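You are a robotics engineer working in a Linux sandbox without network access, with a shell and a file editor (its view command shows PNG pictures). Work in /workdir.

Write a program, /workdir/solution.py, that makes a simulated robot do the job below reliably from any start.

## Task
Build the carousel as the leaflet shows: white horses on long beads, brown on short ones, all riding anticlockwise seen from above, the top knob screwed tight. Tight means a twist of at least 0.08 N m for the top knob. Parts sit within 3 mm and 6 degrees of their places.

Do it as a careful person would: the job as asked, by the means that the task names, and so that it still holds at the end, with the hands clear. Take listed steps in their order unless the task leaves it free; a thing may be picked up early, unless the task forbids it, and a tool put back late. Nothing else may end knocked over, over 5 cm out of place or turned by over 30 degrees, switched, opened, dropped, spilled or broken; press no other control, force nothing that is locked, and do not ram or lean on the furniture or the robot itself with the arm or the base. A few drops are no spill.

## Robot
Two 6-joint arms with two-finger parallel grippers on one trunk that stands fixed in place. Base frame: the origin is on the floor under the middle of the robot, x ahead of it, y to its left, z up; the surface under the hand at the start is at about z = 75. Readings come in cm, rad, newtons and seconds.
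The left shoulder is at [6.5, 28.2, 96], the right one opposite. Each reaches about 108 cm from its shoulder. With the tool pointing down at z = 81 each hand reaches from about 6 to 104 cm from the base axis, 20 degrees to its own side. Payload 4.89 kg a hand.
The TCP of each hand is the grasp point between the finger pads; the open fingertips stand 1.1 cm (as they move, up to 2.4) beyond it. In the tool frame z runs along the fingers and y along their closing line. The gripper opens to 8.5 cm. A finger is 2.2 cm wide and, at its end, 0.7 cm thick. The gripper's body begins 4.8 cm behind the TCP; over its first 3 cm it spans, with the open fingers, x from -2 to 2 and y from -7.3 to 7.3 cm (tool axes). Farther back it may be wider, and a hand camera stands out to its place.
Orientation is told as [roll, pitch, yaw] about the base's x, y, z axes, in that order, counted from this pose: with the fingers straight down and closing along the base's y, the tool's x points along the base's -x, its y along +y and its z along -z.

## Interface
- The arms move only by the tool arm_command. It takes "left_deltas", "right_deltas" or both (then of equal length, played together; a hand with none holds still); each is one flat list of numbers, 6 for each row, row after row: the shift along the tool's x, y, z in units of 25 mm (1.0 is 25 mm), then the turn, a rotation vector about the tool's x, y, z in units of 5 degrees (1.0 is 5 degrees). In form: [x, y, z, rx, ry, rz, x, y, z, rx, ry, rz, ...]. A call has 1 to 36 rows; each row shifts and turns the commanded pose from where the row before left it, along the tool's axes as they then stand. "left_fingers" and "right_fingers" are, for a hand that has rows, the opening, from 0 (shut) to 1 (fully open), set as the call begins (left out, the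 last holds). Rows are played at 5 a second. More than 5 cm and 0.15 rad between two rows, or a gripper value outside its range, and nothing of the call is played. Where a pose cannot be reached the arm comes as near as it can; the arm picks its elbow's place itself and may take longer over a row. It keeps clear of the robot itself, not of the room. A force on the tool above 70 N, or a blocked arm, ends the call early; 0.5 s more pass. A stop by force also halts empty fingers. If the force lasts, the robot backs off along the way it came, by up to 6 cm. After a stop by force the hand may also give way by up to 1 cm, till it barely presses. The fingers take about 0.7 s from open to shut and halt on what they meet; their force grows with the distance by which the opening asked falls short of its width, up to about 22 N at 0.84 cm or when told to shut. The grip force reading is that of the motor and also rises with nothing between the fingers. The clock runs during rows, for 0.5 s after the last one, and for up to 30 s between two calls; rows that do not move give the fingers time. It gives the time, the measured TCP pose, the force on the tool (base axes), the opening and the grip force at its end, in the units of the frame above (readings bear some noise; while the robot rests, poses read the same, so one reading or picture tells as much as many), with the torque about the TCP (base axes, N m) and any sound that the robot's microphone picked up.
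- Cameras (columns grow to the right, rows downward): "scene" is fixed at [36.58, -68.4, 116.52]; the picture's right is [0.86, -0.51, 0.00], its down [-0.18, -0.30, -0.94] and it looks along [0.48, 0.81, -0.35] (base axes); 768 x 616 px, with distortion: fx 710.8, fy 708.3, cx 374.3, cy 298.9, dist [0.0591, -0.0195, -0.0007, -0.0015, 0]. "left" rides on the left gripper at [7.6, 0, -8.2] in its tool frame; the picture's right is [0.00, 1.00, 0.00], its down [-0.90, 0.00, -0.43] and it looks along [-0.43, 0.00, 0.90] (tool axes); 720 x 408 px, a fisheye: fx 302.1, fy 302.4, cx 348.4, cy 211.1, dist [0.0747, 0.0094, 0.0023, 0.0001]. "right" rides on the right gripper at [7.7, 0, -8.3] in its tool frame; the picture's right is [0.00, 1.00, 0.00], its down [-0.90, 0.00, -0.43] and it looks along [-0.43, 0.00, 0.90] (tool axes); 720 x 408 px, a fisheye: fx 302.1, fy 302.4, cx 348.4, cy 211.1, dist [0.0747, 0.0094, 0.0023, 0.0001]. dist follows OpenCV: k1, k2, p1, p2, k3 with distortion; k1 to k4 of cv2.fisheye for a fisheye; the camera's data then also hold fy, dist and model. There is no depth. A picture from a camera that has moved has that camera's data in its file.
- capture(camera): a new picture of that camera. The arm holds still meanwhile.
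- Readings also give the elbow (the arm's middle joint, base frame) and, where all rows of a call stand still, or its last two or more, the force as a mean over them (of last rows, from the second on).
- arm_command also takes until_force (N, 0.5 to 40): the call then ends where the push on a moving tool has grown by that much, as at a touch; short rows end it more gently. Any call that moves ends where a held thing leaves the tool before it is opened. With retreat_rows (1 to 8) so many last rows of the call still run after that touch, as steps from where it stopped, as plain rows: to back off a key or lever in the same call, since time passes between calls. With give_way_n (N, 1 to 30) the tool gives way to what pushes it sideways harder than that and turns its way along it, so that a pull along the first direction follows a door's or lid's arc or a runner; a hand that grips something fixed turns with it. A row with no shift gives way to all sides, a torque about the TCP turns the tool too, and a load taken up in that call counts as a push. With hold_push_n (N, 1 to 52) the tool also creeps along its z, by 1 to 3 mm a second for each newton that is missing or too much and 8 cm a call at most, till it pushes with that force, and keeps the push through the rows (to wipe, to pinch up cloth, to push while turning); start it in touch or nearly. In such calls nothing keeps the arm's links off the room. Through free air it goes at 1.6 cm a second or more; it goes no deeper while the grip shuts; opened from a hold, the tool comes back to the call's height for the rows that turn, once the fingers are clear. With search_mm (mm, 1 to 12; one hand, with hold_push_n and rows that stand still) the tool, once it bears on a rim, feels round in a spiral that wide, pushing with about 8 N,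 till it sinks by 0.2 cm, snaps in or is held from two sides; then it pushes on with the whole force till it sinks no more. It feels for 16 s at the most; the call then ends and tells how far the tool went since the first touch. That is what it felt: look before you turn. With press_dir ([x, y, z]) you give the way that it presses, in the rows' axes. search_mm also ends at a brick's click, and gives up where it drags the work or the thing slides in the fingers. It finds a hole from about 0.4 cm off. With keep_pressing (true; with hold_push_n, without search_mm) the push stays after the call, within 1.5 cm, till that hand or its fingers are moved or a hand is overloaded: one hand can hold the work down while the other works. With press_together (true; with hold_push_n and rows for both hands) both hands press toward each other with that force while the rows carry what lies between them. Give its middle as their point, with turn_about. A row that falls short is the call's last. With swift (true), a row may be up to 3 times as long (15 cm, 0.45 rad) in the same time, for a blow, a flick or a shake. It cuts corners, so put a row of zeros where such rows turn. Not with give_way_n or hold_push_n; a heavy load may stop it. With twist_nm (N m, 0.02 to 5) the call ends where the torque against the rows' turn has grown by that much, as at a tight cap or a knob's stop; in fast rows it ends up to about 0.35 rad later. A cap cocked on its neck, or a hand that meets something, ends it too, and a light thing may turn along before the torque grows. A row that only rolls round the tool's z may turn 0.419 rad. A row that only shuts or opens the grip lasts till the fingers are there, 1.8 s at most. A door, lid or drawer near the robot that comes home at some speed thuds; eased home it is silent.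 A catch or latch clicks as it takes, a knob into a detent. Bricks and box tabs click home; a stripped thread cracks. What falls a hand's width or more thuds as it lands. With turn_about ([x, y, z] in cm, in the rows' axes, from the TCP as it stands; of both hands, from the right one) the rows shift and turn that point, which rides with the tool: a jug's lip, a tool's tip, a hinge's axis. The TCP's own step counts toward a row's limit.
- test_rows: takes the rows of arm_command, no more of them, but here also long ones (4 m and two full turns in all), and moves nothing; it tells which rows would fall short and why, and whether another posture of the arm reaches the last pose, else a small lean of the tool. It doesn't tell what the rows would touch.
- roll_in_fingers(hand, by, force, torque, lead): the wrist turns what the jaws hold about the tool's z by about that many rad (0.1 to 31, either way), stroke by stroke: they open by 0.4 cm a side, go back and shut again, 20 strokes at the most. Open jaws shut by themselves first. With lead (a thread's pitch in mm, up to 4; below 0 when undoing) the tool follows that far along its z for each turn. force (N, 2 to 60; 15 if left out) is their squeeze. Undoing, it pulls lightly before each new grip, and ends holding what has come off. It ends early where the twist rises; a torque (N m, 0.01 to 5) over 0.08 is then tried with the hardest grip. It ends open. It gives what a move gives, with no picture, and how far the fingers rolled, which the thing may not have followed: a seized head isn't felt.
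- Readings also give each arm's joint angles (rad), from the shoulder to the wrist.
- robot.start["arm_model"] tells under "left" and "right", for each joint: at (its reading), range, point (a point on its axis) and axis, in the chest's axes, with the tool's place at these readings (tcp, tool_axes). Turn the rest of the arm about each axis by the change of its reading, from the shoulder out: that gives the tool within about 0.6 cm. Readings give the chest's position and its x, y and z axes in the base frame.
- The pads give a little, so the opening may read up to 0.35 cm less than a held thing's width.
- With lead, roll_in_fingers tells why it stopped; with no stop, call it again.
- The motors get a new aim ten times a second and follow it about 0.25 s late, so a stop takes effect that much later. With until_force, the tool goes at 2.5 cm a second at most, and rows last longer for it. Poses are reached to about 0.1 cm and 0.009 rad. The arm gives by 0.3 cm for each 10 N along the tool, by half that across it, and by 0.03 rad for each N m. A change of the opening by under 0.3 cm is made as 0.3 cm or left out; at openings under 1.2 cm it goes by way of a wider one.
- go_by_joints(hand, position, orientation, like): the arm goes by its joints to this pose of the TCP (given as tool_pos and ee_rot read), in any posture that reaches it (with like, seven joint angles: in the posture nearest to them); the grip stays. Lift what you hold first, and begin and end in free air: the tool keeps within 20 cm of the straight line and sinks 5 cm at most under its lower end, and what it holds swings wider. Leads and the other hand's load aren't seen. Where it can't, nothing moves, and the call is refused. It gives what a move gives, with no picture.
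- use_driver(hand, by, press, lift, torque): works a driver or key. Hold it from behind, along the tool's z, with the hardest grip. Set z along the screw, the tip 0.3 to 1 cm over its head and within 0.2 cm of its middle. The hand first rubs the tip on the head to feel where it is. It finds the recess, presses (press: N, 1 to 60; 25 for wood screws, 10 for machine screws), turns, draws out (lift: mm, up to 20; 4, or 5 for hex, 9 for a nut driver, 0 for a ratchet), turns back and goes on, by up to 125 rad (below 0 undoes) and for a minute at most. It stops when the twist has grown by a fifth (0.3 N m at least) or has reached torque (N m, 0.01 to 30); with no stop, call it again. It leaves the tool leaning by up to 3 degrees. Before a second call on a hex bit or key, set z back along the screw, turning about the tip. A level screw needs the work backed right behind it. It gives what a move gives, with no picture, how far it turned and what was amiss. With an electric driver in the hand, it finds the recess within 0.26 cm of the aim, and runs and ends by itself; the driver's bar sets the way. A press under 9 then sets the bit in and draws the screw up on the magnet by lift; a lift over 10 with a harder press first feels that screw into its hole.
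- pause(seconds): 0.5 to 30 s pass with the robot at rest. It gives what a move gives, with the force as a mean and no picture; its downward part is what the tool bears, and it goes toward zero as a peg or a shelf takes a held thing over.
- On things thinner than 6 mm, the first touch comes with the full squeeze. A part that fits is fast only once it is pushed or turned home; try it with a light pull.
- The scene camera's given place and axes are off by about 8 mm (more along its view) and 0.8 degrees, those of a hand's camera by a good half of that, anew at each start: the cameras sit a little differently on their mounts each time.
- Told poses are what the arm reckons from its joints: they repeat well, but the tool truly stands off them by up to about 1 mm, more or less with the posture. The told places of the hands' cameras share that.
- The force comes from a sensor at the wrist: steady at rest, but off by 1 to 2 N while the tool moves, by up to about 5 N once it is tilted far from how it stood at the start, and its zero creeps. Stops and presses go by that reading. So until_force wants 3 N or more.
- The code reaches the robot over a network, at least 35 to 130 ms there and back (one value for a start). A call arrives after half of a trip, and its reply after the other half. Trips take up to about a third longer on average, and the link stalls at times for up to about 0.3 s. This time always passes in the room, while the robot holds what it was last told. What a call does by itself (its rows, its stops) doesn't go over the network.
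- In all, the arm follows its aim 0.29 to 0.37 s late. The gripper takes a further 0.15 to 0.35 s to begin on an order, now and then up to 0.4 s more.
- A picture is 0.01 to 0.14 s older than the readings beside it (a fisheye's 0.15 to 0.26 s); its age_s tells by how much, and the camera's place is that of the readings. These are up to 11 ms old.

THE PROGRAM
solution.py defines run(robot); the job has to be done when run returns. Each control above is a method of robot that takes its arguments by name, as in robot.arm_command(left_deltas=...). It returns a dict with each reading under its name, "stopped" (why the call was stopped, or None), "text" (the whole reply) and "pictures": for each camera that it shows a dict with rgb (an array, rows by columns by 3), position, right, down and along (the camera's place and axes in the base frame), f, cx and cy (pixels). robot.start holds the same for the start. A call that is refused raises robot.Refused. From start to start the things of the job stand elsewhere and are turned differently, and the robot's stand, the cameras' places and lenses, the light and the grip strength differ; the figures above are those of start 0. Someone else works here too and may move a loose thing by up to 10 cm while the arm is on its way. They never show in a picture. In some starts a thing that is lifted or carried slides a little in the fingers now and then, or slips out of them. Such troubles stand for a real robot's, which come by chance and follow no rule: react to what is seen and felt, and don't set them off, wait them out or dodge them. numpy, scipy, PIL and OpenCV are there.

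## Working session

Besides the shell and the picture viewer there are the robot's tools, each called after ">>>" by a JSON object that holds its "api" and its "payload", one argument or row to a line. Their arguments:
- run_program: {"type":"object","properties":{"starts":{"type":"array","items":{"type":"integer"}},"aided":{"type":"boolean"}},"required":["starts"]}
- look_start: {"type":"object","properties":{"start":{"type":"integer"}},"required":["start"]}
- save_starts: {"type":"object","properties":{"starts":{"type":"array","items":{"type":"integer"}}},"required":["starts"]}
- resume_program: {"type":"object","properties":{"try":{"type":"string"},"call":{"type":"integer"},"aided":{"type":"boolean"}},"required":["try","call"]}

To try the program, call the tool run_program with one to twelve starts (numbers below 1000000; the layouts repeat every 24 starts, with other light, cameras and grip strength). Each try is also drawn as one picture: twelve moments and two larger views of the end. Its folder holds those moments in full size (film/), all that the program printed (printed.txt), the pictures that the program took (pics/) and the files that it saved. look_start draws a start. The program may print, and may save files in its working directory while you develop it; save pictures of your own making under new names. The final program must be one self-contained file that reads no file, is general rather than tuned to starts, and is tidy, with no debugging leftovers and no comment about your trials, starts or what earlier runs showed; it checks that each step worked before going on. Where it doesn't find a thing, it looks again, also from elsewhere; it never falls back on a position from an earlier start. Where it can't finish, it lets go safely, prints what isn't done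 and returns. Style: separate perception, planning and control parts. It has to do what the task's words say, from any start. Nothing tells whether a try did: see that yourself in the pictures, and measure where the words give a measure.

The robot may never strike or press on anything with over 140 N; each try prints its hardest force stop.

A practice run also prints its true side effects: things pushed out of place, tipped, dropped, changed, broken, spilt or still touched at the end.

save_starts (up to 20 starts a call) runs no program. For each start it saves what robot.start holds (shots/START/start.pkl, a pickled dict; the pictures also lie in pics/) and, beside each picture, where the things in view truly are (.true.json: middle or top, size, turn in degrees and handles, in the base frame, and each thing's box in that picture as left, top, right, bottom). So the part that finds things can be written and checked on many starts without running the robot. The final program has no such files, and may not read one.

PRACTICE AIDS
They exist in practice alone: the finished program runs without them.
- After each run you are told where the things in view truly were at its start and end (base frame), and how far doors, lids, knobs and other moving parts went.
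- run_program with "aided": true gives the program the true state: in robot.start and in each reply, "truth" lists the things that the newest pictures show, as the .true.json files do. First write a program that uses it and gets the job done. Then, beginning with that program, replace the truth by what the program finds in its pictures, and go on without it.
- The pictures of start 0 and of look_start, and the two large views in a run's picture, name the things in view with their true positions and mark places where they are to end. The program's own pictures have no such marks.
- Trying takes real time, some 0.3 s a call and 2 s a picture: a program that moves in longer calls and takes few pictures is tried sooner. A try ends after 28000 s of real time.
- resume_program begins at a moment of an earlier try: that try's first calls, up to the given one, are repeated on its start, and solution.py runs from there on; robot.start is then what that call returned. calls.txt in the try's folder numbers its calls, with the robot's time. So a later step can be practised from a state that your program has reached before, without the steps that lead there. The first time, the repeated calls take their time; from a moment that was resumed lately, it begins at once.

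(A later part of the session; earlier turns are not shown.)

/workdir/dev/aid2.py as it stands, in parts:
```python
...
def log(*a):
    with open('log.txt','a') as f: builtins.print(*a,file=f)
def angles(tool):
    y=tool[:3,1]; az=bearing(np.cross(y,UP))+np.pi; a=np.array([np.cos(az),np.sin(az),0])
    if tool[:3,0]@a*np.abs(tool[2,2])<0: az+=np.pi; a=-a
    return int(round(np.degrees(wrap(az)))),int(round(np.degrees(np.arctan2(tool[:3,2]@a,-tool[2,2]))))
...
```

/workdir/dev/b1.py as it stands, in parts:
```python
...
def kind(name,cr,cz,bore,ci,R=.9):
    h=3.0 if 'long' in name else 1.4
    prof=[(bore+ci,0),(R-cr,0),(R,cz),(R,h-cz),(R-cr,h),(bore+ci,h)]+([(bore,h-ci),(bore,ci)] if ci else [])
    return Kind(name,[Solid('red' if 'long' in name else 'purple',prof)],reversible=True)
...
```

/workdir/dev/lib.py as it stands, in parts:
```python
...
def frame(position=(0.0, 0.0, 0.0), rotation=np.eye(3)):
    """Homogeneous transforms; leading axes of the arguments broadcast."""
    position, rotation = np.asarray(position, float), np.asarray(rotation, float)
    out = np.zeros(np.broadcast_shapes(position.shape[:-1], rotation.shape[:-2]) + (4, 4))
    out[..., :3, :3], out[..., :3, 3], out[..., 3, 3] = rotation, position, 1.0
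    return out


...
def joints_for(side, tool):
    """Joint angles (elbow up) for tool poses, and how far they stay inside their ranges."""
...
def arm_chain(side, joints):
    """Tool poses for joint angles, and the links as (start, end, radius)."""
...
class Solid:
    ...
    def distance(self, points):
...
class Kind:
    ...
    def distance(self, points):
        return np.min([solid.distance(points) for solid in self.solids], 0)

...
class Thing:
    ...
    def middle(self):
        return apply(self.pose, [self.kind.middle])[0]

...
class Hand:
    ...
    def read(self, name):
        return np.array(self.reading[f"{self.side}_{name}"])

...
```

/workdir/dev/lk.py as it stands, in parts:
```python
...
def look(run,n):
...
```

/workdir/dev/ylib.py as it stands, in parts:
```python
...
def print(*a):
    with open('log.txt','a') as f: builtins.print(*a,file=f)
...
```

```bash
cd /workdir && grep -l "leant on" runs/0*/log.txt | xargs -I{} sh -c 'echo {}; grep "leant on" {} | cut -c1-200 | head -4'
```

```text
runs/022_start102/log.txt
      .50 l t 107.6 n 6 [84.41 -4.68 81.8 ] e [ 0.01 -0.02  0.29] F [ 1.5 -1.8  0.2] -0.07 w 3.35 until_for  the left forearm leant on something, up to 17 N
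      .51 l t 108.9 n 1 [84.46 -4.69 81.92] e [ 0.06 -0.03  0.36] F [ 1.6 -1.2  0.7] -0.05 w 4.76 left_fing  the left forearm leant on something, up to 20 N
      .52 l t 110.3 n 4 [83.29 -3.14 85.56] e [-0.02 -0.04 -0.13] F [ 2.  -1.5 -0.3] -0.09 w 4.76   the left forearm leant on something, up to 20 N
runs/022_start103/log.txt
      .96 l t 210.9 n 6 [83.91 -5.43 81.81] e [-0.04  0.01  0.23] F [-2.1  0.  -1.4] 0.04 w 3.15 until_for  the left forearm leant on something, up to 12 N
      .97 l t 212.3 n 1 [83.97 -5.49 81.93] e [ 0.03 -0.05  0.31] F [-1.5  0.1 -0.4] -0.04 w 4.55 left_fing  the left forearm leant on something, up to 18 N
      .98 l t 213.8 n 4 [82.03 -5.32 85.66] e [-0.    0.02 -0.08] F [-0.9  0.  -1. ] -0.03 w 4.55   the left forearm leant on something, up to 18 N
```

```bash
cd /workdir/dev && cat lk.py && python lk.py runs/022_start104:18 2>&1 | tail -3; sed -n '/LOOK 2[0-9] /,$p' ../runs/022_start103/log.txt | grep -B22 -A6 "leant on" | cut -c1-200 | head -50
```

```text
"""helpers to replay looks"""
import sys,os,pickle,time,glob; sys.path[:0]=['/workdir/dev','/workdir']
import lib
from lib import *
exec(open('/workdir/dev/aid2.py').read().split('_run=run')[0])
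lib.log=print
src=open('/workdir/dev/data.py').read(); exec(src[src.index('def overlay'):])
def look(run,n):
    d=pickle.load(open(f'/workdir/runs/{run}/looks/{n:03d}.pkl','rb')); d['rgb']=cv2.imdecode(d['rgb'],1)
    m=d['state']['mounts'][d['side']]
    v=View(d,d['tool'],d['width'],np.eye(4) if m is None else m); v.truth=d['truth']; v.S=d['state']; v.side=d['side']
    w=world_from(v.S) if 'board' in v.S else None
    v.load=None
    if w and v.side in v.S['loads']:
        i,p,ih,wd=v.S['loads'][v.side]; v.load=Load(w.things[i],Pinch(**p),ih,wd)
    return v,w
def full(v): return np.ascontiguousarray(v.rgb[:,:,::-1])
if __name__=='__main__':
    sheet([label(full(look(a.split(':')[0],int(a.split(':')[1]))[0]),a) for a in sys.argv[1:]],2)
    d=pickle.load(open(f'/workdir/runs/{run}/looks/{n:03d}.pkl','rb')); d['rgb']=cv2.imdecode(d['rgb'],1)
                  ~~~~^^^^^^^^^^^^^^^^^^^^^^^^^^^^^^^^^^^^^^^^^^^^^^^
FileNotFoundError: [Errno 2] No such file or directory: '/workdir/runs/runs/022_start104/looks/018.pkl'
```

```bash
cd /workdir && n=$(grep -n "no longer where" runs/022_start104/log.txt | head -1 | cut -d: -f1); sed -n "$((n-12)),$((n+150))p" runs/022_start104/log.txt | grep -v "^      \.[0-9]* . t " | grep -v "cand [dkcpls]\|LOOK" | cut -c1-210; grep "FETCH\|TROUBLE" runs/022_start104/log.txt | tail -22 | cut -c1-150
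```

```text
   deck [sup 0.73 n 116] [89.89 -5.44 78.02] -0.17035308534333737
FETCH short bead [83.16  4.57 76.6 ] left (0, 38) w 1.8 open 3.3 cost 0.8 [-1.47 -0.    4.25]
   examine short bead [sup 0.01 n 52] [0.1  0.02 0.  ]
   near brown horse [sup 0.00 n 0]
TROUBLE Mislaid a part is no longer where it was seen
leaflet [sup 0.97 n 650] [107.38  -3.7   75.9 ] -2.1464026897399022
   deck again ['[sup 0.49 n 1206]', '[sup 0.36 n 1206]', '[sup 0.35 n 1203]', '[sup 0.34 n 1218]', '[sup 0.34 n 1220]', '[sup 0.35 n 1218]'] 1.3094286297907531
   cand white horse 0.47 0.72 377.5 [ 72.21 -20.65  78.7 ] 1.0
   cand white horse 0.4 0.32 453.0 [ 73.37 -16.55  78.7 ] 1.0
   cand white horse 0.31 0.23 396.0 [68.49 -0.86 76.65] 0.0
   cand white horse 0.28 0.19 400.5 [67.69 -9.99 76.65] 0.0
   cand brown horse 0.51 0.73 482.0 [74.28 13.66 78.69] 1.0
   cand brown horse 0.48 0.71 376.5 [ 98.45 -17.6   78.7 ] 1.0
WORLD call 421 [90.02 -5.4  75.9 ] canopy [ 91.5 -33.1  78.1]; white horse [ 72.2 -20.6  78.7]; brown horse [74.3 13.7 78.7]; brown horse [ 98.5 -17.6  78.7]; knob [ 79.  -36.6  77.8]; short bead [81.2 12.2 76.
leaflet [sup 0.97 n 636] [107.37  -3.73  75.9 ] -2.088239339499058
   deck again ['[sup 0.47 n 1268]', '[sup 0.36 n 1270]', '[sup 0.35 n 1268]', '[sup 0.34 n 1286]', '[sup 0.34 n 1290]', '[sup 0.35 n 1292]'] -0.09221640061985202
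   cand white horse 0.48 0.78 414.5 [ 72.19 -20.65  78.7 ] 1.0
   cand white horse 0.41 0.44 519.0 [ 73.7  -16.82  78.59] 0.99
   cand white horse 0.34 0.21 405.0 [67.85 -1.09 76.64] 0.09
   cand white horse 0.32 0.2 453.0 [68.36 -9.04 76.58] 0.1
   cand white horse 0.26 0.2 405.0 [68.41 -2.08 76.65] -0.0
   cand brown horse 0.54 0.71 494.0 [74.28 13.68 78.69] 1.0
   cand brown horse 0.48 0.73 396.0 [ 98.47 -17.6   78.71] 1.0
WORLD call 453 [90.02 -5.42 75.9 ] canopy [ 91.5 -33.   78.1]; white horse [ 72.2 -20.7  78.7]; white horse [ 73.7 -16.8  78.6]; brown horse [74.3 13.7 78.7]; brown horse [ 98.5 -17.6  78.7]; knob [ 78.9 -36.6 
FETCH short bead [81.21 12.15 76.59] left (-60, 38) w 1.8 open 2.6 cost 3.5 [-0.73  1.27  4.25]
   examine short bead [sup 0.83 n 52] [ 0.02 -0.   -0.  ]
LINE UP short bead 1 (-37, 38) cost 1.6 open 3.2 [-1.16  0.88  4.26] 8
   held short bead [sup 0.92 n 56] [-0.05 -0.   -0.27] [-0.09  0.05  0.  ]
   deck [sup 0.71 n 162] [89.98 -5.43 78.02] -0.06480167895374812
   pole [sup 0.51 n 12] [86.19 -1.84 89.5 ] lean [-0.05 -0.02]
   peck [ 0. -0.  0.] depth 0.61 [ 0.09 -0.02 -0.61]
   home [-0.02  0.01 -0.17]
   deck [sup 0.64 n 140] [89.98 -5.43 77.98] 0.07148129437092837
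   seated short bead [sup 0.85 n 37] [ 0.03  0.04 -0.03] [ 0.17  0.22 -0.  ]
WORLD call 478 [89.98 -5.43 75.9 ] canopy [ 91.5 -33.   78.1]; white horse [ 72.2 -20.7  78.7]; white horse [ 73.7 -16.8  78.6]; brown horse [74.3 13.7 78.7]; brown horse [ 98.5 -17.6  78.7]; knob [ 78.9 -36.6 
DRAG 2 right (36, 30) [-46.19 -46.19] 0.0 cost 0.8
   deck [sup 0.73 n 108] [90.03 -5.45 78.12] 0.03226131554654407
FETCH white horse [ 72.19 -20.65  78.7 ] right (-160, -15) w 1.5 open 3.0 cost 0.3 [-0.55 -0.2   4.46]
   examine white horse [sup 0.87 n 195] [0.08 0.05 0.02]
   near white horse [sup 0.16 n 165]
TROUBLE Mislaid a part is no longer where it was seen
leaflet [sup 0.94 n 648] [107.35  -3.72  75.9 ] -2.0704024562359797
   deck again ['[sup 0.47 n 1190]', '[sup 0.35 n 1200]', '[sup 0.35 n 1198]', '[sup 0.34 n 1190]', '[sup 0.34 n 1204]', '[sup 0.34 n 1202]'] -0.39433390052192047
   cand white horse 0.47 0.73 459.5 [ 72.19 -20.67  78.7 ] 1.0
   cand white horse 0.41 0.41 464.5 [ 73.84 -16.95  78.65] 0.99
   cand white horse 0.26 0.19 363.0 [67.84 -1.36 76.46] 0.14
   cand white horse 0.25 0.24 479.0 [ 68.43 -10.06  76.55] 0.1
FETCH short bead [81.21 12.15 76.59] left (-60, 38) w 1.8 open 2.6 cost 3.5 [-0.73  1.27  4.25]
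FETCH white horse [ 72.19 -20.65  78.7 ] right (-160, -15) w 1.5 open 3.0 cost 0.3 [-0.55 -0.2   4.46]
TROUBLE Mislaid a part is no longer where it was seen
FETCH white horse [ 72.19 -20.67  78.7 ] right (-160, -30) w 1.5 open 3.0 cost 0.3 [-1.09 -0.4   4.35]
FETCH white horse [71.86 -6.63 78.7 ] left (-42, 50) w 5.1 open 6.6 cost 0.8 [-2.56  2.31  2.89]
FETCH brown horse [74.29 13.64 78.68] left (-24, 50) w 5.1 open 6.6 cost 0.9 [-3.14  1.42  2.89]
FETCH white horse [ 73.84 -16.95  78.65] right (137, 0) w 1.5 open 3.0 cost 0.2 [-0.41 -0.43  4.46]
TROUBLE Mislaid a part is no longer where it was seen
FETCH white horse [ 73.72 -16.9   78.68] right (-42, 0) w 1.5 open 3.0 cost 0.2 [-0.09 -0.1   4.5 ]
FETCH white horse [ 71.08 -16.46  78.7 ] right (126, 50) w 5.1 open 6.6 cost 0.9 [ 2.03 -2.79  2.89]
TROUBLE Mislaid a part is no longer where it was seen
FETCH white horse [ 71.51 -16.14  78.3 ] right (-140, 0) w 1.5 open 3.0 cost 0.3 [ 0.49 -0.59  4.43]
TROUBLE Mislaid a part is no longer where it was seen
FETCH white horse [ 71.55 -16.08  78.28] right (38, 0) w 1.5 open 3.0 cost 0.3 [ 0.15 -0.18  4.49]
FETCH white horse [ 71.07 -16.45  78.7 ] right (-144, 0) w 1.5 open 3.0 cost 0.1 [ 0.  -0.   4.5]
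FETCH white horse [ 71.11 -16.45  78.7 ] right (-144, 0) w 1.5 open 3.0 cost 0.1 [-0.   0.   4.5]
FETCH white horse [ 71.05 -16.45  78.7 ] right (-144, 0) w 1.5 open 3.0 cost 0.1 [-0.   0.   4.5]
FETCH white horse [ 71.11 -16.49  78.7 ] right (-144, 0) w 1.5 open 3.0 cost 0.1 [-0.   0.   4.5]
FETCH white horse [ 71.05 -16.4   78.7 ] right (126, 38) w 5.1 open 6.6 cost 1.5 [ 2.57 -3.53  1.09]
TROUBLE Mislaid a part is no longer where it was seen
FETCH white horse [ 71.34 -16.22  78.66] right (126, 50) w 5.1 open 6.6 cost 1.2 [ 2.24 -2.63  2.88]
TROUBLE Mislaid a part is no longer where it was seen
```

```bash
cd /workdir && n=$(grep -n "FETCH white horse \[ 73.84" runs/022_start104/log.txt | head -1 | cut -d: -f1); sed -n "$n,\$p" runs/022_start104/log.txt | grep -v "^      \.[0-9]* . t " | grep -v "cand [dkcplsb]\|LOOK.* cpu [0-9]* $\|leaflet\|deck again" | awk '/cand white/{c++; if(c>2) next} !/cand white/{c=0} {print}' | awk '/LOOK/{printf "%s%s ", $1,$2; next} {print}' | sed 's/\(LOOK[0-9]* \)\{3,\}/LOOKS /' | cut -c1-150 | head -120
```

```text
FETCH white horse [ 73.84 -16.95  78.65] right (137, 0) w 1.5 open 3.0 cost 0.2 [-0.41 -0.43  4.46]
   examine white horse [sup 0.34 n 144] [ 0.07 -0.05 -0.  ]
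TROUBLE Mislaid a part is no longer where it was seen
   cand white horse 0.4 0.29 466.0 [ 73.45 -16.41  78.7 ] 1.0
   cand white horse 0.34 0.22 451.5 [ 68.39 -10.04  76.52] 0.11
WORLD call 636 [89.98 -5.47 75.9 ] canopy [ 91.5 -33.   78.1]; brown horse [ 98.5 -17.6  78.7]; knob [ 79.  -36.6  77.8]
   cand white horse 0.43 0.51 476.5 [ 73.72 -16.9   78.68] 0.99
   cand white horse 0.36 0.23 427.0 [68.39 -9.94 76.57] 0.09
WORLD call 668 [89.97 -5.51 75.9 ] canopy [ 91.5 -33.1  78.1]; white horse [ 73.7 -16.9  78.7]; brown horse [ 98.5 -17.6  78.7]; knob [ 79.  -36.6  77
FETCH white horse [ 73.72 -16.9   78.68] right (-42, 0) w 1.5 open 3.0 cost 0.2 [-0.09 -0.1   4.5 ]
   examine white horse [sup 0.55 n 276] [ 0.37 -0.07  0.  ]
   near canopy [sup 0.00 n 0]
   near knob [sup 0.00 n 0]
   held white horse [sup 0.43 n 220] [ 0.32 -0.1  -0.18] [-1.46  0.33 -0.79]
   slid? [sup 0.54 n 175] [ 0.77 -0.11 -0.55] [ -1.47 -13.46  -0.5 ]
   swung? [sup 0.44 n 220] [ 0.33 -0.11 -0.21] [-1.65  0.41 -0.89]
ASIDE white horse [ 70.96 -16.53  75.9 ] (-143, -6) cost 0.8
   held white horse [sup 0.49 n 235] [ 0.03  0.08 -0.04] [-0.12  0.55  0.13]
   slid? [sup 0.59 n 198] [ 0.49  0.08 -0.39] [ -0.04 -13.66   0.26]
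   swung? [sup 0.51 n 224] [ 0.35  0.08 -0.19] [-0.14 -1.55  0.18]
DRAG 0 left (-60, 45) [90.14 90.14] 0.0 cost 1.0
   deck [sup 0.66 n 102] [89.9  -5.51 78.04] -0.2518791612717529
FETCH white horse [ 71.08 -16.46  78.7 ] right (126, 50) w 5.1 open 6.6 cost 0.9 [ 2.03 -2.79  2.89]
   examine white horse [sup 0.15 n 251] [ 0.16  0.08 -0.  ]
   near canopy [sup 0.00 n 0]
TROUBLE Mislaid a part is no longer where it was seen
   cand white horse 0.37 0.31 433.5 [ 71.06 -16.4   78.7 ] 1.0
   cand white horse 0.33 0.19 388.5 [67.78 -1.19 76.52] 0.09
WORLD call 733 [89.93 -5.45 75.9 ] canopy [ 91.5 -33.   78.1]; brown horse [ 98.4 -17.6  78.7]; knob [ 79.  -36.6  77.8]
   cand white horse 0.39 0.44 465.5 [ 71.51 -16.14  78.3 ] 0.98
   cand white horse 0.34 0.22 392.0 [68.32 -1.01 76.37] 0.1
WORLD call 765 [89.94 -5.49 75.9 ] canopy [ 91.5 -33.   78.1]; white horse [ 71.5 -16.1  78.3]; brown horse [ 98.5 -17.6  78.7]; knob [ 78.9 -36.6  77
FETCH white horse [ 71.51 -16.14  78.3 ] right (-140, 0) w 1.5 open 3.0 cost 0.3 [ 0.49 -0.59  4.43]
   examine white horse [sup 0.35 n 192] [-0.17 -0.22 -0.  ]
TROUBLE Mislaid a part is no longer where it was seen
   cand white horse 0.39 0.5 384.0 [ 71.55 -16.08  78.28] 0.99
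   cand white horse 0.3 0.25 398.5 [68.36  0.07 76.53] 0.12
WORLD call 801 [89.97 -5.46 75.9 ] canopy [ 91.5 -33.   78.1]; white horse [ 71.6 -16.1  78.3]; brown horse [ 98.5 -17.6  78.7]; knob [ 79.  -36.6  77
FETCH white horse [ 71.55 -16.08  78.28] right (38, 0) w 1.5 open 3.0 cost 0.3 [ 0.15 -0.18  4.49]
   examine white horse [sup 0.56 n 191] [ 0.05 -0.01  0.  ]
   held white horse [sup 0.35 n 124] [-0.22  0.12  0.11] [1.74 2.52 0.15]
   slid? [sup 0.39 n 134] [-0.61  0.16 -1.04] [2.32 2.66 0.42]
   swung? [sup 0.38 n 144] [-0.28  0.13 -0.05] [2.37 2.52 0.39]
ASIDE white horse [ 70.96 -16.53  75.9 ] (36, 10) cost 0.9
   held white horse [sup 0.38 n 146] [-0.01  0.01  0.01] [ 0.33  0.01 -0.34]
   slid? [sup 0.38 n 146] [-0.05  0.01 -0.17] [ 0.45 -0.04 -0.18]
   swung? [sup 0.33 n 143] [-0.1   0.01 -0.19] [ 0.43  1.95 -0.24]
FETCH white horse [ 71.07 -16.45  78.7 ] right (-144, 0) w 1.5 open 3.0 cost 0.1 [ 0.  -0.   4.5]
   examine white horse [sup 0.42 n 172] [-0.04 -0.08  0.  ]
   held white horse [sup 0.46 n 226] [ 0.08 -0.03 -0.04] [-1.4  -1.29 -0.24]
   slid? [sup 0.57 n 160] [ 0.46 -0.06 -0.73] [-1.45 -7.43 -0.16]
   swung? [sup 0.51 n 204] [ 0.25 -0.04  0.04] [-1.56 -5.55 -0.22]
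ASIDE white horse [ 70.96 -16.53  75.9 ] (-144, 1) cost 0.7
   held white horse [sup 0.47 n 232] [-0.03  0.01  0.  ] [-0.12  0.02 -0.04]
   slid? [sup 0.55 n 186] [ 0.33  0.01 -0.64] [-0.01 -8.56 -0.08]
   swung? [sup 0.48 n 230] [ 0.18  0.01 -0.05] [-0.24 -2.31 -0.12]
FETCH white horse [ 71.11 -16.45  78.7 ] right (-144, 0) w 1.5 open 3.0 cost 0.1 [-0.   0.   4.5]
   examine white horse [sup 0.49 n 185] [-0.18  0.   -0.01]
   held white horse [sup 0.46 n 239] [ 0.11 -0.01 -0.05] [-1.14 -0.54 -0.49]
   slid? [sup 0.60 n 184] [ 0.48 -0.03 -0.71] [-1.25 -6.64 -0.47]
ASIDE white horse [ 70.96 -16.53  75.9 ] (-144, 7) cost 0.7
   held white horse [sup 0.60 n 188] [-0.02 -0.01 -0.  ] [-0.14  0.18  0.03]
   slid? [sup 0.56 n 186] [ 0.01 -0.    0.05] [-0.08 -3.34 -0.04]
FETCH white horse [ 71.05 -16.45  78.7 ] right (-144, 0) w 1.5 open 3.0 cost 0.1 [-0.   0.   4.5]
   examine white horse [sup 0.59 n 207] [0.02 0.1  0.  ]
   held white horse [sup 0.52 n 222] [-0.23 -0.02 -0.09] [-1.46 -1.53 -0.41]
   slid? [sup 0.58 n 190] [ 0.15 -0.06 -0.98] [-1.63 -3.4  -0.45]
ASIDE white horse [ 70.96 -16.53  75.9 ] (-144, 1) cost 0.8
   held white horse [sup 0.54 n 260] [0.02 0.04 0.  ] [-0.08 -0.11 -0.21]
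   slid? [sup 0.60 n 220] [ 0.35  0.04 -0.61] [-0.12 -9.02 -0.24]
FETCH white horse [ 71.11 -16.49  78.7 ] right (-144, 0) w 1.5 open 3.0 cost 0.1 [-0.   0.   4.5]
   examine white horse [sup 0.55 n 180] [ 0.13  0.14 -0.  ]
   held white horse [sup 0.49 n 228] [-0.29 -0.03 -0.01] [-1.34 -0.43 -0.14]
   slid? [sup 0.56 n 184] [ 0.03 -0.05 -0.64] [-1.38 -6.6  -0.11]
   swung? [sup 0.51 n 222] [-0.35 -0.04 -0.23] [-1.46  7.24 -0.36]
ASIDE white horse [ 70.96 -16.53  75.9 ] (-144, 1) cost 0.8
   held white horse [sup 0.49 n 240] [-0.06  0.01 -0.01] [-0.14 -0.12 -0.23]
   slid? [sup 0.56 n 186] [ 0.27  0.01 -0.67] [-0.13 -6.23 -0.19]
   swung? [sup 0.50 n 251] [-0.06  0.   -0.01] [-0.24 -0.03 -0.25]
FETCH white horse [ 71.05 -16.4   78.7 ] right (126, 38) w 5.1 open 6.6 cost 1.5 [ 2.57 -3.53  1.09]
   examine white horse [sup 0.19 n 274] [ 0.2   0.06 -0.  ]
   near canopy [sup 0.00 n 0]
TROUBLE Mislaid a part is no longer where it was seen
   cand white horse 0.37 0.41 460.5 [ 71.34 -16.22  78.66] 1.0
   cand white horse 0.34 0.2 357.5 [67.79 -1.34 76.35] 0.11
WORLD call 918 [89.95 -5.48 75.9 ] canopy [ 91.5 -33.   78.1]; white horse [ 71.3 -16.2  78.7]; brown horse [ 98.5 -17.6  78.7]; knob [ 79.  -36.6  77
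FETCH white horse [ 71.34 -16.22  78.66] right (126, 50) w 5.1 open 6.6 cost 1.2 [ 2.24 -2.63  2.88]
   examine white horse [sup 0.19 n 246] [-0.03  0.33  0.  ]
   near canopy [sup 0.00 n 0]
TROUBLE Mislaid a part is no longer where it was seen
   cand white horse 0.36 0.36 479.0 [ 71.45 -16.12  78.59] 0.99
   cand white horse 0.33 0.23 386.5 [67.76 -0.02 76.51] 0.11
WORLD call 954 [89.97 -5.47 75.9 ] canopy [ 91.5 -33.   78.1]; brown horse [ 98.5 -17.6  78.7]; knob [ 79.  -36.6  77.8]
   cand white horse 0.39 0.37 546.0 [ 71.46 -16.12  78.56] 0.99
   cand white horse 0.36 0.21 431.5 [68.38 -0.04 76.48] 0.09
WORLD call 986 [89.94 -5.5  75.9 ] canopy [ 91.5 -33.1  78.1]; brown horse [ 98.5 -17.6  78.7]; knob [ 79.  -36.6  77.8]
Traceback (most recent call last):
  File "solution.py", line 2257, in run
    steps[0][1]()
    ~~~~~~~~~~~^^
  File "solution.py", line 2166, in mount_horses
    self.fill_sockets(2)
    ~~~~~~~~~~~~~~~~~^^^
  File "solution.py", line 2101, in fill_sockets
    self.install(STACKS[socket][level], socket)
    ~~~~~~~~~~~~^^^^^^^^^^^^^^^^^^^^^^^^^^^^^^^
  File "solution.py", line 2095, in install
    self.persist(lambda: len(self.world.of(kind, loose=False)) > count or step(), 12)
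    ~~~~~~~~~~~~^^^^^^^^^^^^^^^^^^^^^^^^^^^^^^^^^^^^^^^^^^^^^^^^^^^^^^^^^^^^^^^^^^^^^
  File "solution.py", line 2071, in persist
    raise Trouble(str(last or "a step makes no headway"))
<run_path>.Trouble: a part is no longer where it was seen
```

```bash
cd /workdir/dev && python lk.py 022_start104:18 022_start104:19 022_start104:17 022_start104:28 2>&1 | tail -3; ls ../runs/022_start104/looks | tail -2
```

```text
213.pkl
214.pkl
```

```bash
cd /workdir/dev && grep -A1 "FETCH white horse \[ 71.05 -16.4 \|FETCH white horse \[ 73.72\|FETCH white horse \[ 71.08" ../runs/022_start104/log.txt | head -0; grep -n "LOOK\|FETCH white" ../runs/022_start104/log.txt | grep -A1 "FETCH white horse \[ 7[13]" | cut -c1-70 | head -40
```

```text
745:FETCH white horse [ 73.84 -16.95  78.65] right (137, 0) w 1.5 open
748:   LOOK 111 call 603 cpu 121 
--
818:FETCH white horse [ 73.72 -16.9   78.68] right (-42, 0) w 1.5 open
820:   LOOK 132 call 672 cpu 148 
--
854:FETCH white horse [ 71.08 -16.46  78.7 ] right (126, 50) w 5.1 ope
857:   LOOK 136 call 700 cpu 154 
--
928:FETCH white horse [ 71.51 -16.14  78.3 ] right (-140, 0) w 1.5 ope
930:   LOOK 157 call 768 cpu 184 
--
967:FETCH white horse [ 71.55 -16.08  78.28] right (38, 0) w 1.5 open 
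969:   LOOK 168 call 804 cpu 199 
--
990:FETCH white horse [ 71.07 -16.45  78.7 ] right (-144, 0) w 1.5 ope
992:   LOOK 171 call 821 cpu 204 
--
1012:FETCH white horse [ 71.11 -16.45  78.7 ] right (-144, 0) w 1.5 op
1014:   LOOK 174 call 837 cpu 209 
--
1032:FETCH white horse [ 71.05 -16.45  78.7 ] right (-144, 0) w 1.5 op
1034:   LOOK 177 call 853 cpu 210 
--
1052:FETCH white horse [ 71.11 -16.49  78.7 ] right (-144, 0) w 1.5 op
1054:   LOOK 180 call 869 cpu 213 
--
1074:FETCH white horse [ 71.05 -16.4   78.7 ] right (126, 38) w 5.1 op
1076:   LOOK 183 call 885 cpu 218 
--
1115:FETCH white horse [ 71.34 -16.22  78.66] right (126, 50) w 5.1 op
1117:   LOOK 194 call 921 cpu 233 
```

View /workdir/v/a.png

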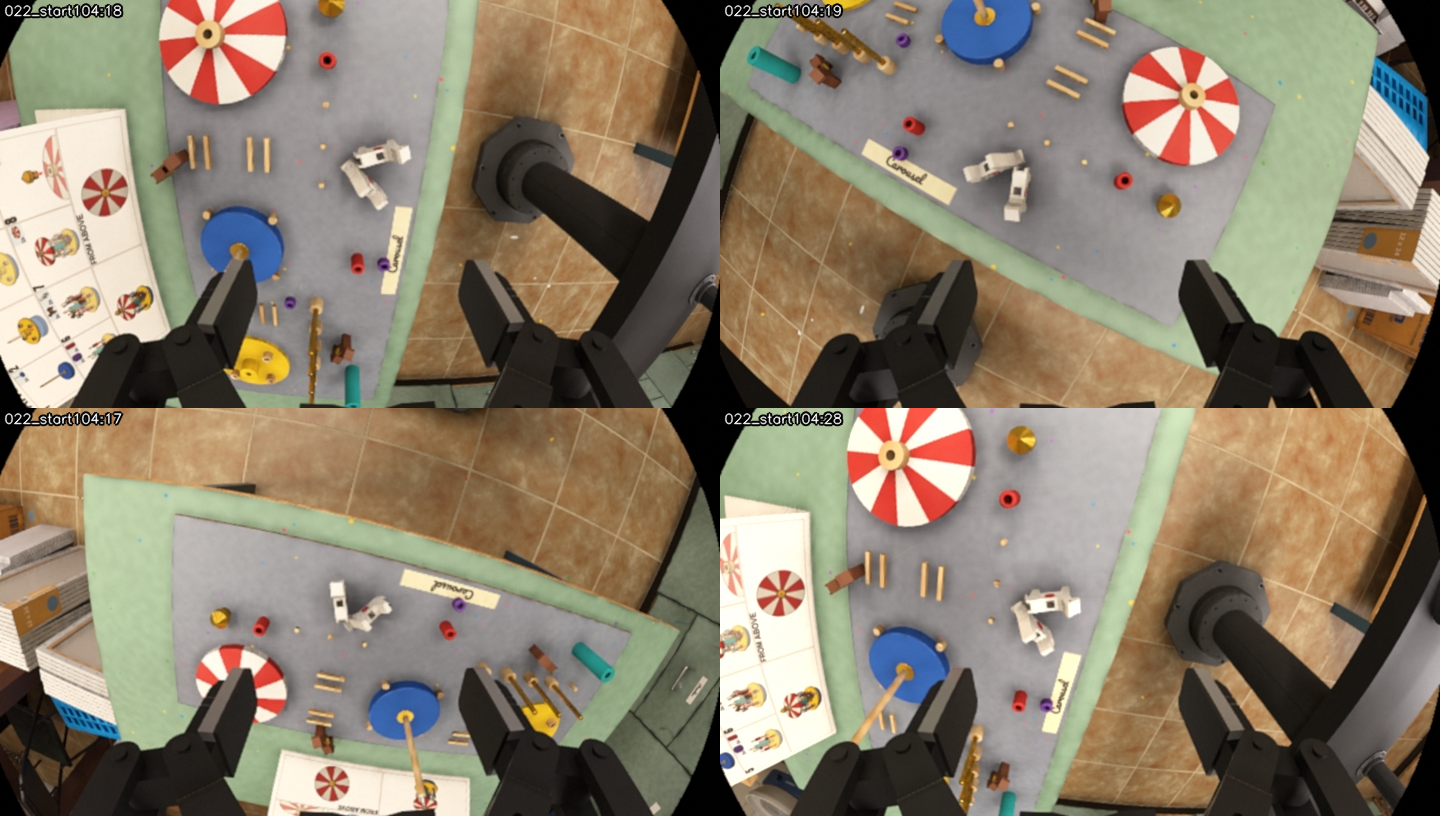

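```bash
cd /workdir/dev && python lk.py 022_start104:132 022_start104:136 022_start104:183 022_start104:172 2>&1 | tail -3
```

```text
(no output)
```

View /workdir/v/a.png

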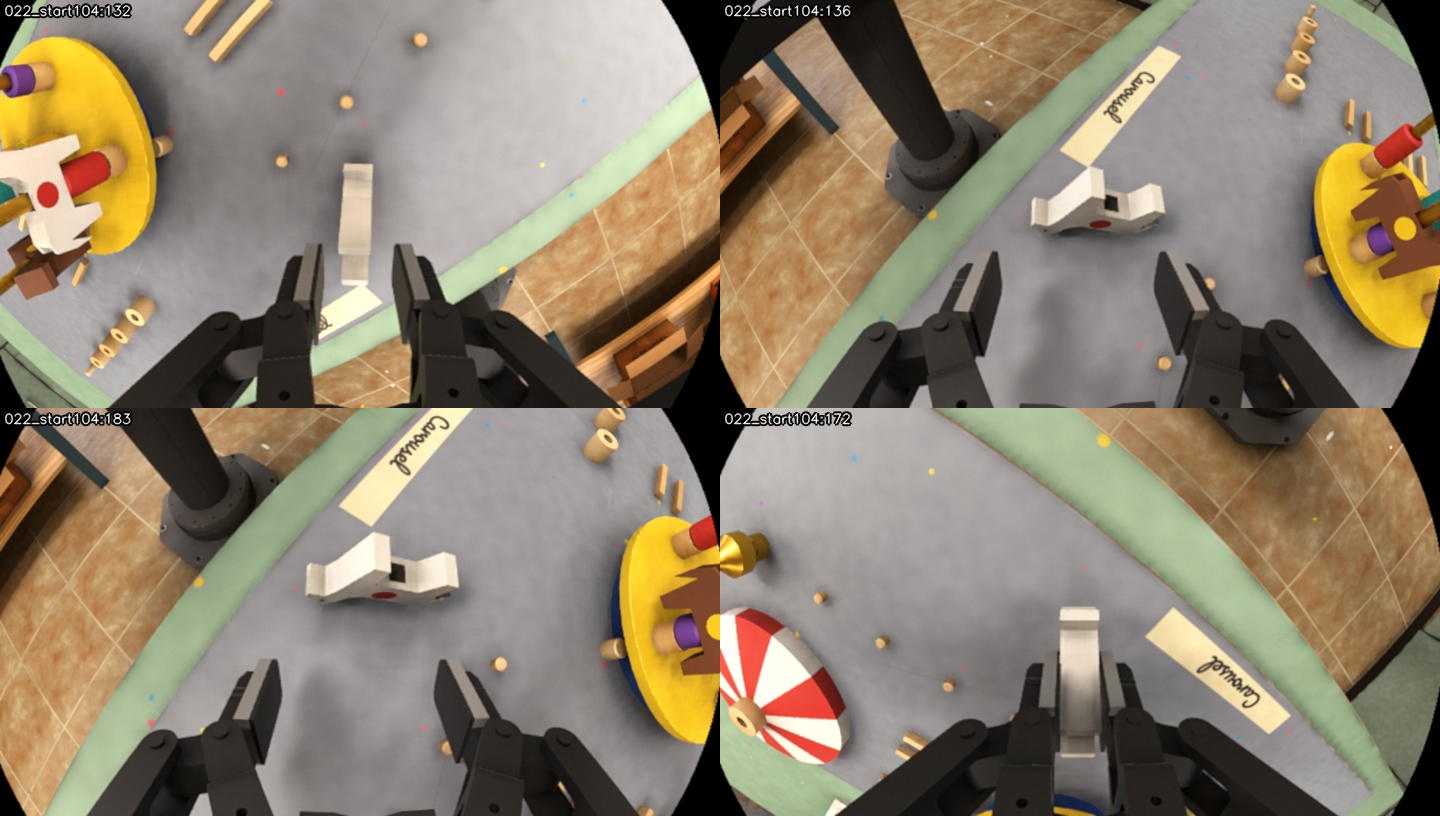

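```bash
cd /workdir && for f in runs/01[2-9]*/log.txt runs/02*/log.txt; do n=$(grep -c "held thing left" $f); if [ $n -gt 0 ]; then echo "$f: $(grep -c FETCH $f) fetches"; awk '/^FETCH|^ASIDE|^LINE UP|^DRAG|^RIGHT/{l=$1" "$2" "$3" "$4} /peck/{l=l" pecked"} /held thing left/{print "    ", l, $0}' $f | cut -c1-150; fi; done; ls -d runs/01[2-9]* runs/02* | wc -l
```

```text
runs/013_start6/log.txt: 13 fetches
     FETCH brown horse [       .42 r t 91.7 n 3 [ 89.6  -21.93  82.91] e [-0.17  0.09  0.59] F [-6.   0.9  8.3] -0.03 w 1.91  stopped in row 3 (right 
runs/015_start68/log.txt: 23 fetches
     LINE UP column None       .159 l t 333.9 n 28 [66.5  20.6  94.68] e [-12.64  16.68  -8.53] F [ 1.4  0.4 -1.5] 0.07 w 0.0  stopped in row 4 (left 
     ASIDE brown horse [70.04       .539 l t 1039.8 n 14 [69.62  0.05 82.13] e [-0.29 -1.45  0.32] F [ 0.4  0.9 -0.7] 0.01 w 0.0  stopped in row 7 (le
     ASIDE brown horse [70.04       .541 l t 1041.8 n 28 [65.72  2.63 83.74] e [ 12.72 -36.37 -24.26] F [ 0.7 -0.1 -0.8] 0.0 w 0.0  stopped in row 3 (
runs/020_start88/log.txt: 21 fetches
     LINE UP long bead       .262 l t 550.6 n 27 [78.52 15.71 87.47] e [ 1.84  4.34 -5.88] F [ 0.5  0.5 -0.3] 0.0 w 0.0  stopped in row 19 (left hand)
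     LINE UP long bead       .304 r t 654.6 n 30 [75.3  -1.78 86.7 ] e [-0.51 -9.85 -6.8 ] F [ 0.  -1.3 -0.5] 0.03 w 0.0  stopped in row 20 (right han
     LINE UP long bead       .349 l t 764.6 n 34 [77.2  21.89 91.62] e [ 2.56 14.51 -1.35] F [-0.3  1.  -0.5] 0.01 w 0.0  stopped in row 5 (left hand)
runs/022_start102/log.txt: 2 fetches
     LINE UP column None pecked pecked       .77 l t 154.1 n 21 [84.41 -4.93 94.7 ] e [ 0.07 -0.    4.97] F [ 0.3 -0.6  1.2] -0.01 w 0.96 until_for st
runs/022_start104/log.txt: 27 fetches
     ASIDE white horse [       .45 r t 96.5 n 35 [ 68.23 -13.43  97.62] e [-0.01 -0.07 14.16] F [-0.2  0.5 -1.9] 0.05 w 0.0  stopped in row 29 (right 
runs/022_start116/log.txt: 21 fetches
     ASIDE brown horse [69.91       .496 l t 985.6 n 14 [69.73  0.85 81.97] e [-0.12 -0.58  0.19] F [-1.   1.1  2.7] -0.01 w 0.0  stopped in row 11 (l
     ASIDE brown horse [69.91       .498 l t 987.2 n 30 [68.87  1.33 82.74] e [ 15.87 -37.67 -25.26] F [ 0.7 -0.5  0.5] 0.0 w 0.0  stopped in row 1 (l
55
```

```bash
cd /workdir/dev && grep -B12 "leant on" ../runs/022_start103/log.txt | grep "LINE UP\|LOOK" ; sed -n '48,53p' ../runs/022_start102/calls.txt | cut -c1-300; cat > c1.py <<'EOF'
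from lk import *
for run,n,dz in (('022_start102',12,None),('022_start103',None,None)):
    if n is None:
        import re
        L=open(f'/workdir/runs/{run}/log.txt').read().split('\n'); i=[k for k,l in enumerate(L) if 'leant on' in l][-1]; n=int(L[i+1].split()[1])
    v,w=look(run,n)
    pos={'022_start102':(84.41,-4.68,81.8),'022_start103':(83.91,-5.43,81.81)}[run]
    tool=frame(pos,v.tool[:3,:3])
    j,s=joints_for('left',tool); print(run,n,angles(tool),j,s)
    t,links=arm_chain('left',j)
    for a,b,r in links:
        pts=np.linspace(a,b,30)
        best=sorted(((th.distance(pts).min()-r,th.kind.name,th.middle.round(1).tolist()) for th in w.things),key=lambda x:x[0])[:2]
        print('  link',a,b,r,[(round(float(d),2),k,m) for d,k,m in best])
EOF
python c1.py
```

```text
48 104.9 s arm_command
49 105.7 s arm_command
50 107.6 s arm_command
51 108.9 s arm_command
52 110.3 s arm_command
53 111.3 s pause
022_start102 12 (-55, 50) [0.25 1.06 1.25 3.04 1.05 2.65] 0.37251923010738697
  link [ 38.34  19.31 116.88] [ 41.82  32.67 116.88] 5.5 [(35.83, 'column', [67.5, 24.8, 80.1]), (38.83, 'white horse', [64.3, 5.8, 78.7])]
  link [ 41.82  32.67 116.88] [69.96 25.33 90.59] 4.0 [(2.4, 'column', [67.5, 24.8, 80.1]), (3.89, 'pole', [74.1, 19.4, 81.2])]
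  link [70.47 27.27 90.59] [66.59 12.37 90.59] 4.0 [(2.35, 'column', [67.5, 24.8, 80.1]), (2.48, 'pole', [74.1, 19.4, 81.2])]
  link [65.87 12.55 89.92] [74.45 10.32 98.  ] 4.0 [(4.16, 'pole', [74.1, 9.5, 81.2]), (4.19, 'pole', [74.1, 14.5, 81.2])]
022_start103 18 (-3, 50) [ 0.48  1.09  1.19  3.12  1.89 -2.86] 0.163847632365417
  link [ 32.98  12.26 115.6 ] [ 39.39  24.48 115.6 ] 5.5 [(39.61, 'column', [70.3, 10.7, 80.1]), (39.66, 'pole', [74.0, 19.5, 81.2])]
  link [ 39.39  24.48 115.6 ] [65.61 10.72 89.92] 4.0 [(2.53, 'column', [70.3, 10.7, 80.1]), (4.78, 'pole', [74.0, 9.5, 81.2])]
  link [66.54 12.49 89.92] [59.38 -1.15 89.92] 4.0 [(2.28, 'column', [70.3, 10.7, 80.1]), (4.08, 'pole', [74.0, 14.5, 81.2])]
  link [58.79 -0.84 89.18] [65.95 -4.6  98.04] 4.0 [(8.44, 'white horse', [66.0, -2.5, 76.6]), (11.09, 'pole', [74.1, 4.5, 81.2])]
```

```bash
cd /workdir && for r in 022_start116 015_start68; do n=$(grep -n "ASIDE brown horse \[\(69.91\|70.04\)" runs/$r/log.txt | head -1 | cut -d: -f1); sed -n "$((n-14)),$((n+12))p" runs/$r/log.txt | cut -c1-200; echo; done
```

```text
      .484 l t 966.5 n 4 [77.94 11.69 86.83] e [ 0.09  0.01 -0.01] F [-0.5  0.5  1.1] -0.04 w 6.47   
   LOOK 75 call 486 cpu 69 
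   deck [sup 0.73 n 156] [84.79  4.17 78.07] 0.9201449224555244
   seated white horse [sup 0.83 n 240] [0.02 0.09 0.02] [ 0.11  0.15 -0.82]
FETCH brown horse [69.19 -1.39 78.71] left (-117, 0) w 1.5 open 3.0 cost 0.1 [-0.   0.   4.5]
      .487 l t 974.0 n 26 [69.12 -1.53 84.31] e [-0.01 -0.02 -0.  ] F [-0.1 -0.4  1.2] 0.0 w 3.0 left_fing  
   LOOK 76 call 489 cpu 69 
   examine brown horse [sup 0.89 n 198] [ 0.01 -0.12 -0.01]
      .490 l t 976.1 n 1 [69.09 -1.63 84.3 ] e [-0.04  0.01 -0.01] F [-0.1  0.3  0.1] -0.01 w 3.0   
      .491 l t 978.6 n 9 [69.08 -1.64 79.77] e [-0.05 -0.   -0.04] F [-0.3  0.2  0.7] 0.0 w 3.0 until_for  
      .492 l t 980.1 n 1 [69.07 -1.64 79.76] e [-0.05 -0.   -0.04] F [-0.5  0.3  0.9] 0.0 w 1.48 left_fing  
      .493 l t 981.5 n 3 [69.08 -1.64 82.41] e [-0.03 -0.    0.02] F [0.2 0.6 0.3] -0.01 w 1.48   
   LOOK 77 call 495 cpu 69 
   held brown horse [sup 0.82 n 192] [ 0.01 -0.06 -0.03] [-0.74  0.52 -0.81]
ASIDE brown horse [69.91  1.39 75.9 ] (145, 0) cost 0.8
      .496 l t 985.6 n 14 [69.73  0.85 81.97] e [-0.12 -0.58  0.19] F [-1.   1.1  2.7] -0.01 w 0.0  stopped in row 11 (left hand): the held thing left the tool; the comma 
      .497 l t 986.5 n 1 [69.73  0.85 81.97] e [0. 0. 0.] F [0.1 0.8 0.9] 0.0 w 0.0 left_fing  
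TROUBLE Mislaid the brown horse slipped out of the fingers
      .498 l t 987.2 n 30 [68.87  1.33 82.74] e [ 15.87 -37.67 -25.26] F [ 0.7 -0.5  0.5] 0.0 w 0.0  stopped in row 1 (left hand): the held thing left the tool; the comman 
      .499 l t 989.9 n 3 [68.79  1.31 87.75] e [-0.04  0.    0.01] F [ 0.2 -0.5  0.1] -0.01 w 0.0 until_for  
      .500 l t 995.5 n 24 [ 53.03  38.99 108.04] e [ 0.03 -0.01  0.04] F [-0.7  0.5  1.3] -0.05 w 0.0   
      .501 l t 1000.8 n 23 [ 66.06  18.24 106.44] e [ 0.05 -0.01 -0.06] F [0.7 0.4 0.1] 0.01 w 8.46 left_fing  
   LOOK 78 call 503 cpu 70 
      .504 l t 1005.0 n 12 [ 72.3   22.46 102.91] e [0.05 0.11 0.07] F [0.3 0.1 1. ] 0.01 w 8.46 left_fing  
   LOOK 79 call 506 cpu 70 
      .507 l t 1013.9 n 35 [ 73.35  26.29 103.87] e [-0.06  0.02 -0.01] F [0.4 0.3 0.5] -0.06 w 8.46 left_fing  
   LOOK 80 call 509 cpu 70 

      .527 l t 1021.4 n 4 [77.78 12.15 87.09] e [ 0.03 -0.01 -0.05] F [-0.1 -0.4  0.4] 0.03 w 6.48   
   LOOK 87 call 529 cpu 84 horse [81.3, 8.4, 84.6] y-134 t0 z81.8; pole [81.4, 8.4, 84.2] y73 t2 z78.9; bead [81.3, 8.3, 81.8] y-146 t0 z80.3
   deck [sup 0.65 n 146] [84.89  4.55 78.01] 1.0285684183962718
   seated white horse [sup 0.81 n 262] [-0.03  0.21 -0.09] [ 0.07  0.17 -1.28]
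FETCH brown horse [69.26 -1.44 78.7 ] left (-117, 0) w 1.5 open 3.0 cost 0.1 [ 0.  -0.   4.5]
      .530 l t 1029.2 n 27 [69.3  -1.55 84.35] e [0.1  0.02 0.05] F [ 0.8  0.  -0.7] 0.02 w 2.99 left_fing  
   LOOK 88 call 532 cpu 85 horse [69.3, -1.4, 78.7] y63 t0 z75.9; pole [81.0, 1.1, 84.2] y-59 t3 z78.9; horse [81.2, 1.0, 83.0] y-44 t0 z80.2
   examine brown horse [sup 0.90 n 192] [ 0.    0.19 -0.01]
      .533 l t 1031.3 n 1 [69.17 -1.37 84.24] e [-0.04  0.01 -0.05] F [ 0.   0.4 -0.3] 0.01 w 2.99   
      .534 l t 1033.8 n 9 [69.21 -1.39 79.75] e [ 0.   -0.01 -0.04] F [-0.2  0.3 -0.4] 0.02 w 2.99 until_for  
      .535 l t 1035.3 n 1 [69.21 -1.39 79.75] e [ 0.   -0.01 -0.03] F [-0.4  0.6 -0.9] 0.01 w 1.48 left_fing  
      .536 l t 1036.5 n 3 [69.2  -1.42 82.35] e [-0.01 -0.04 -0.03] F [-0.2 -0.6 -2.2] -0.01 w 1.48   
   LOOK 89 call 538 cpu 85 horse [69.2, -1.4, 81.3] y63 t0 z78.5; bead [81.1, 1.0, 81.0] y-92 t0 z80.3; horse [81.2, 1.0, 83.0] y-44 t0 z80.2
   held brown horse [sup 0.83 n 227] [ 0.07  0.08 -0.05] [0.14 0.43 0.35]
ASIDE brown horse [70.04  1.5  75.9 ] (144, 0) cost 0.8
      .539 l t 1039.8 n 14 [69.62  0.05 82.13] e [-0.29 -1.45  0.32] F [ 0.4  0.9 -0.7] 0.01 w 0.0  stopped in row 7 (left hand): the held thing left the tool; the comman 
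      .540 l t 1040.6 n 1 [69.61  0.05 82.14] e [-0.01 -0.    0.01] F [ 0.1 -0.3 -0.7] 0.0 w 0.0 left_fing  
TROUBLE Mislaid the brown horse slipped out of the fingers
      .541 l t 1041.8 n 28 [65.72  2.63 83.74] e [ 12.72 -36.37 -24.26] F [ 0.7 -0.1 -0.8] 0.0 w 0.0  stopped in row 3 (left hand): the held thing left the tool; the comman 
      .542 l t 1044.4 n 3 [65.69  2.66 88.79] e [-0.03  0.02  0.05] F [ 0.  -0.1 -0.8] -0.01 w 0.0 until_for  
      .543 l t 1049.1 n 20 [ 53.03  39.04 108.  ] e [0.03 0.04 0.  ] F [-0.1 -0.9  0. ] 0.05 w 0.0   
      .544 l t 1054.3 n 23 [ 65.46  23.99 108.92] e [-0.04 -0.01 -0.08] F [ 0.1  0.3 -1.4] 0.01 w 8.48 left_fing  
   LOOK 90 call 546 cpu 85 
      .547 l t 1058.8 n 12 [ 75.48  23.35 102.6 ] e [-0.    0.03  0.06] F [-0.4 -0.1 -0.4] 0.0 w 8.52 left_fing  
   LOOK 91 call 549 cpu 86 
      .550 l t 1067.6 n 35 [ 71.53  28.   102.37] e [-0.    0.02 -0.03] F [-0.3  0.1  0.5] -0.01 w 8.48 left_fing  
   LOOK 92 call 552 cpu 86 
```

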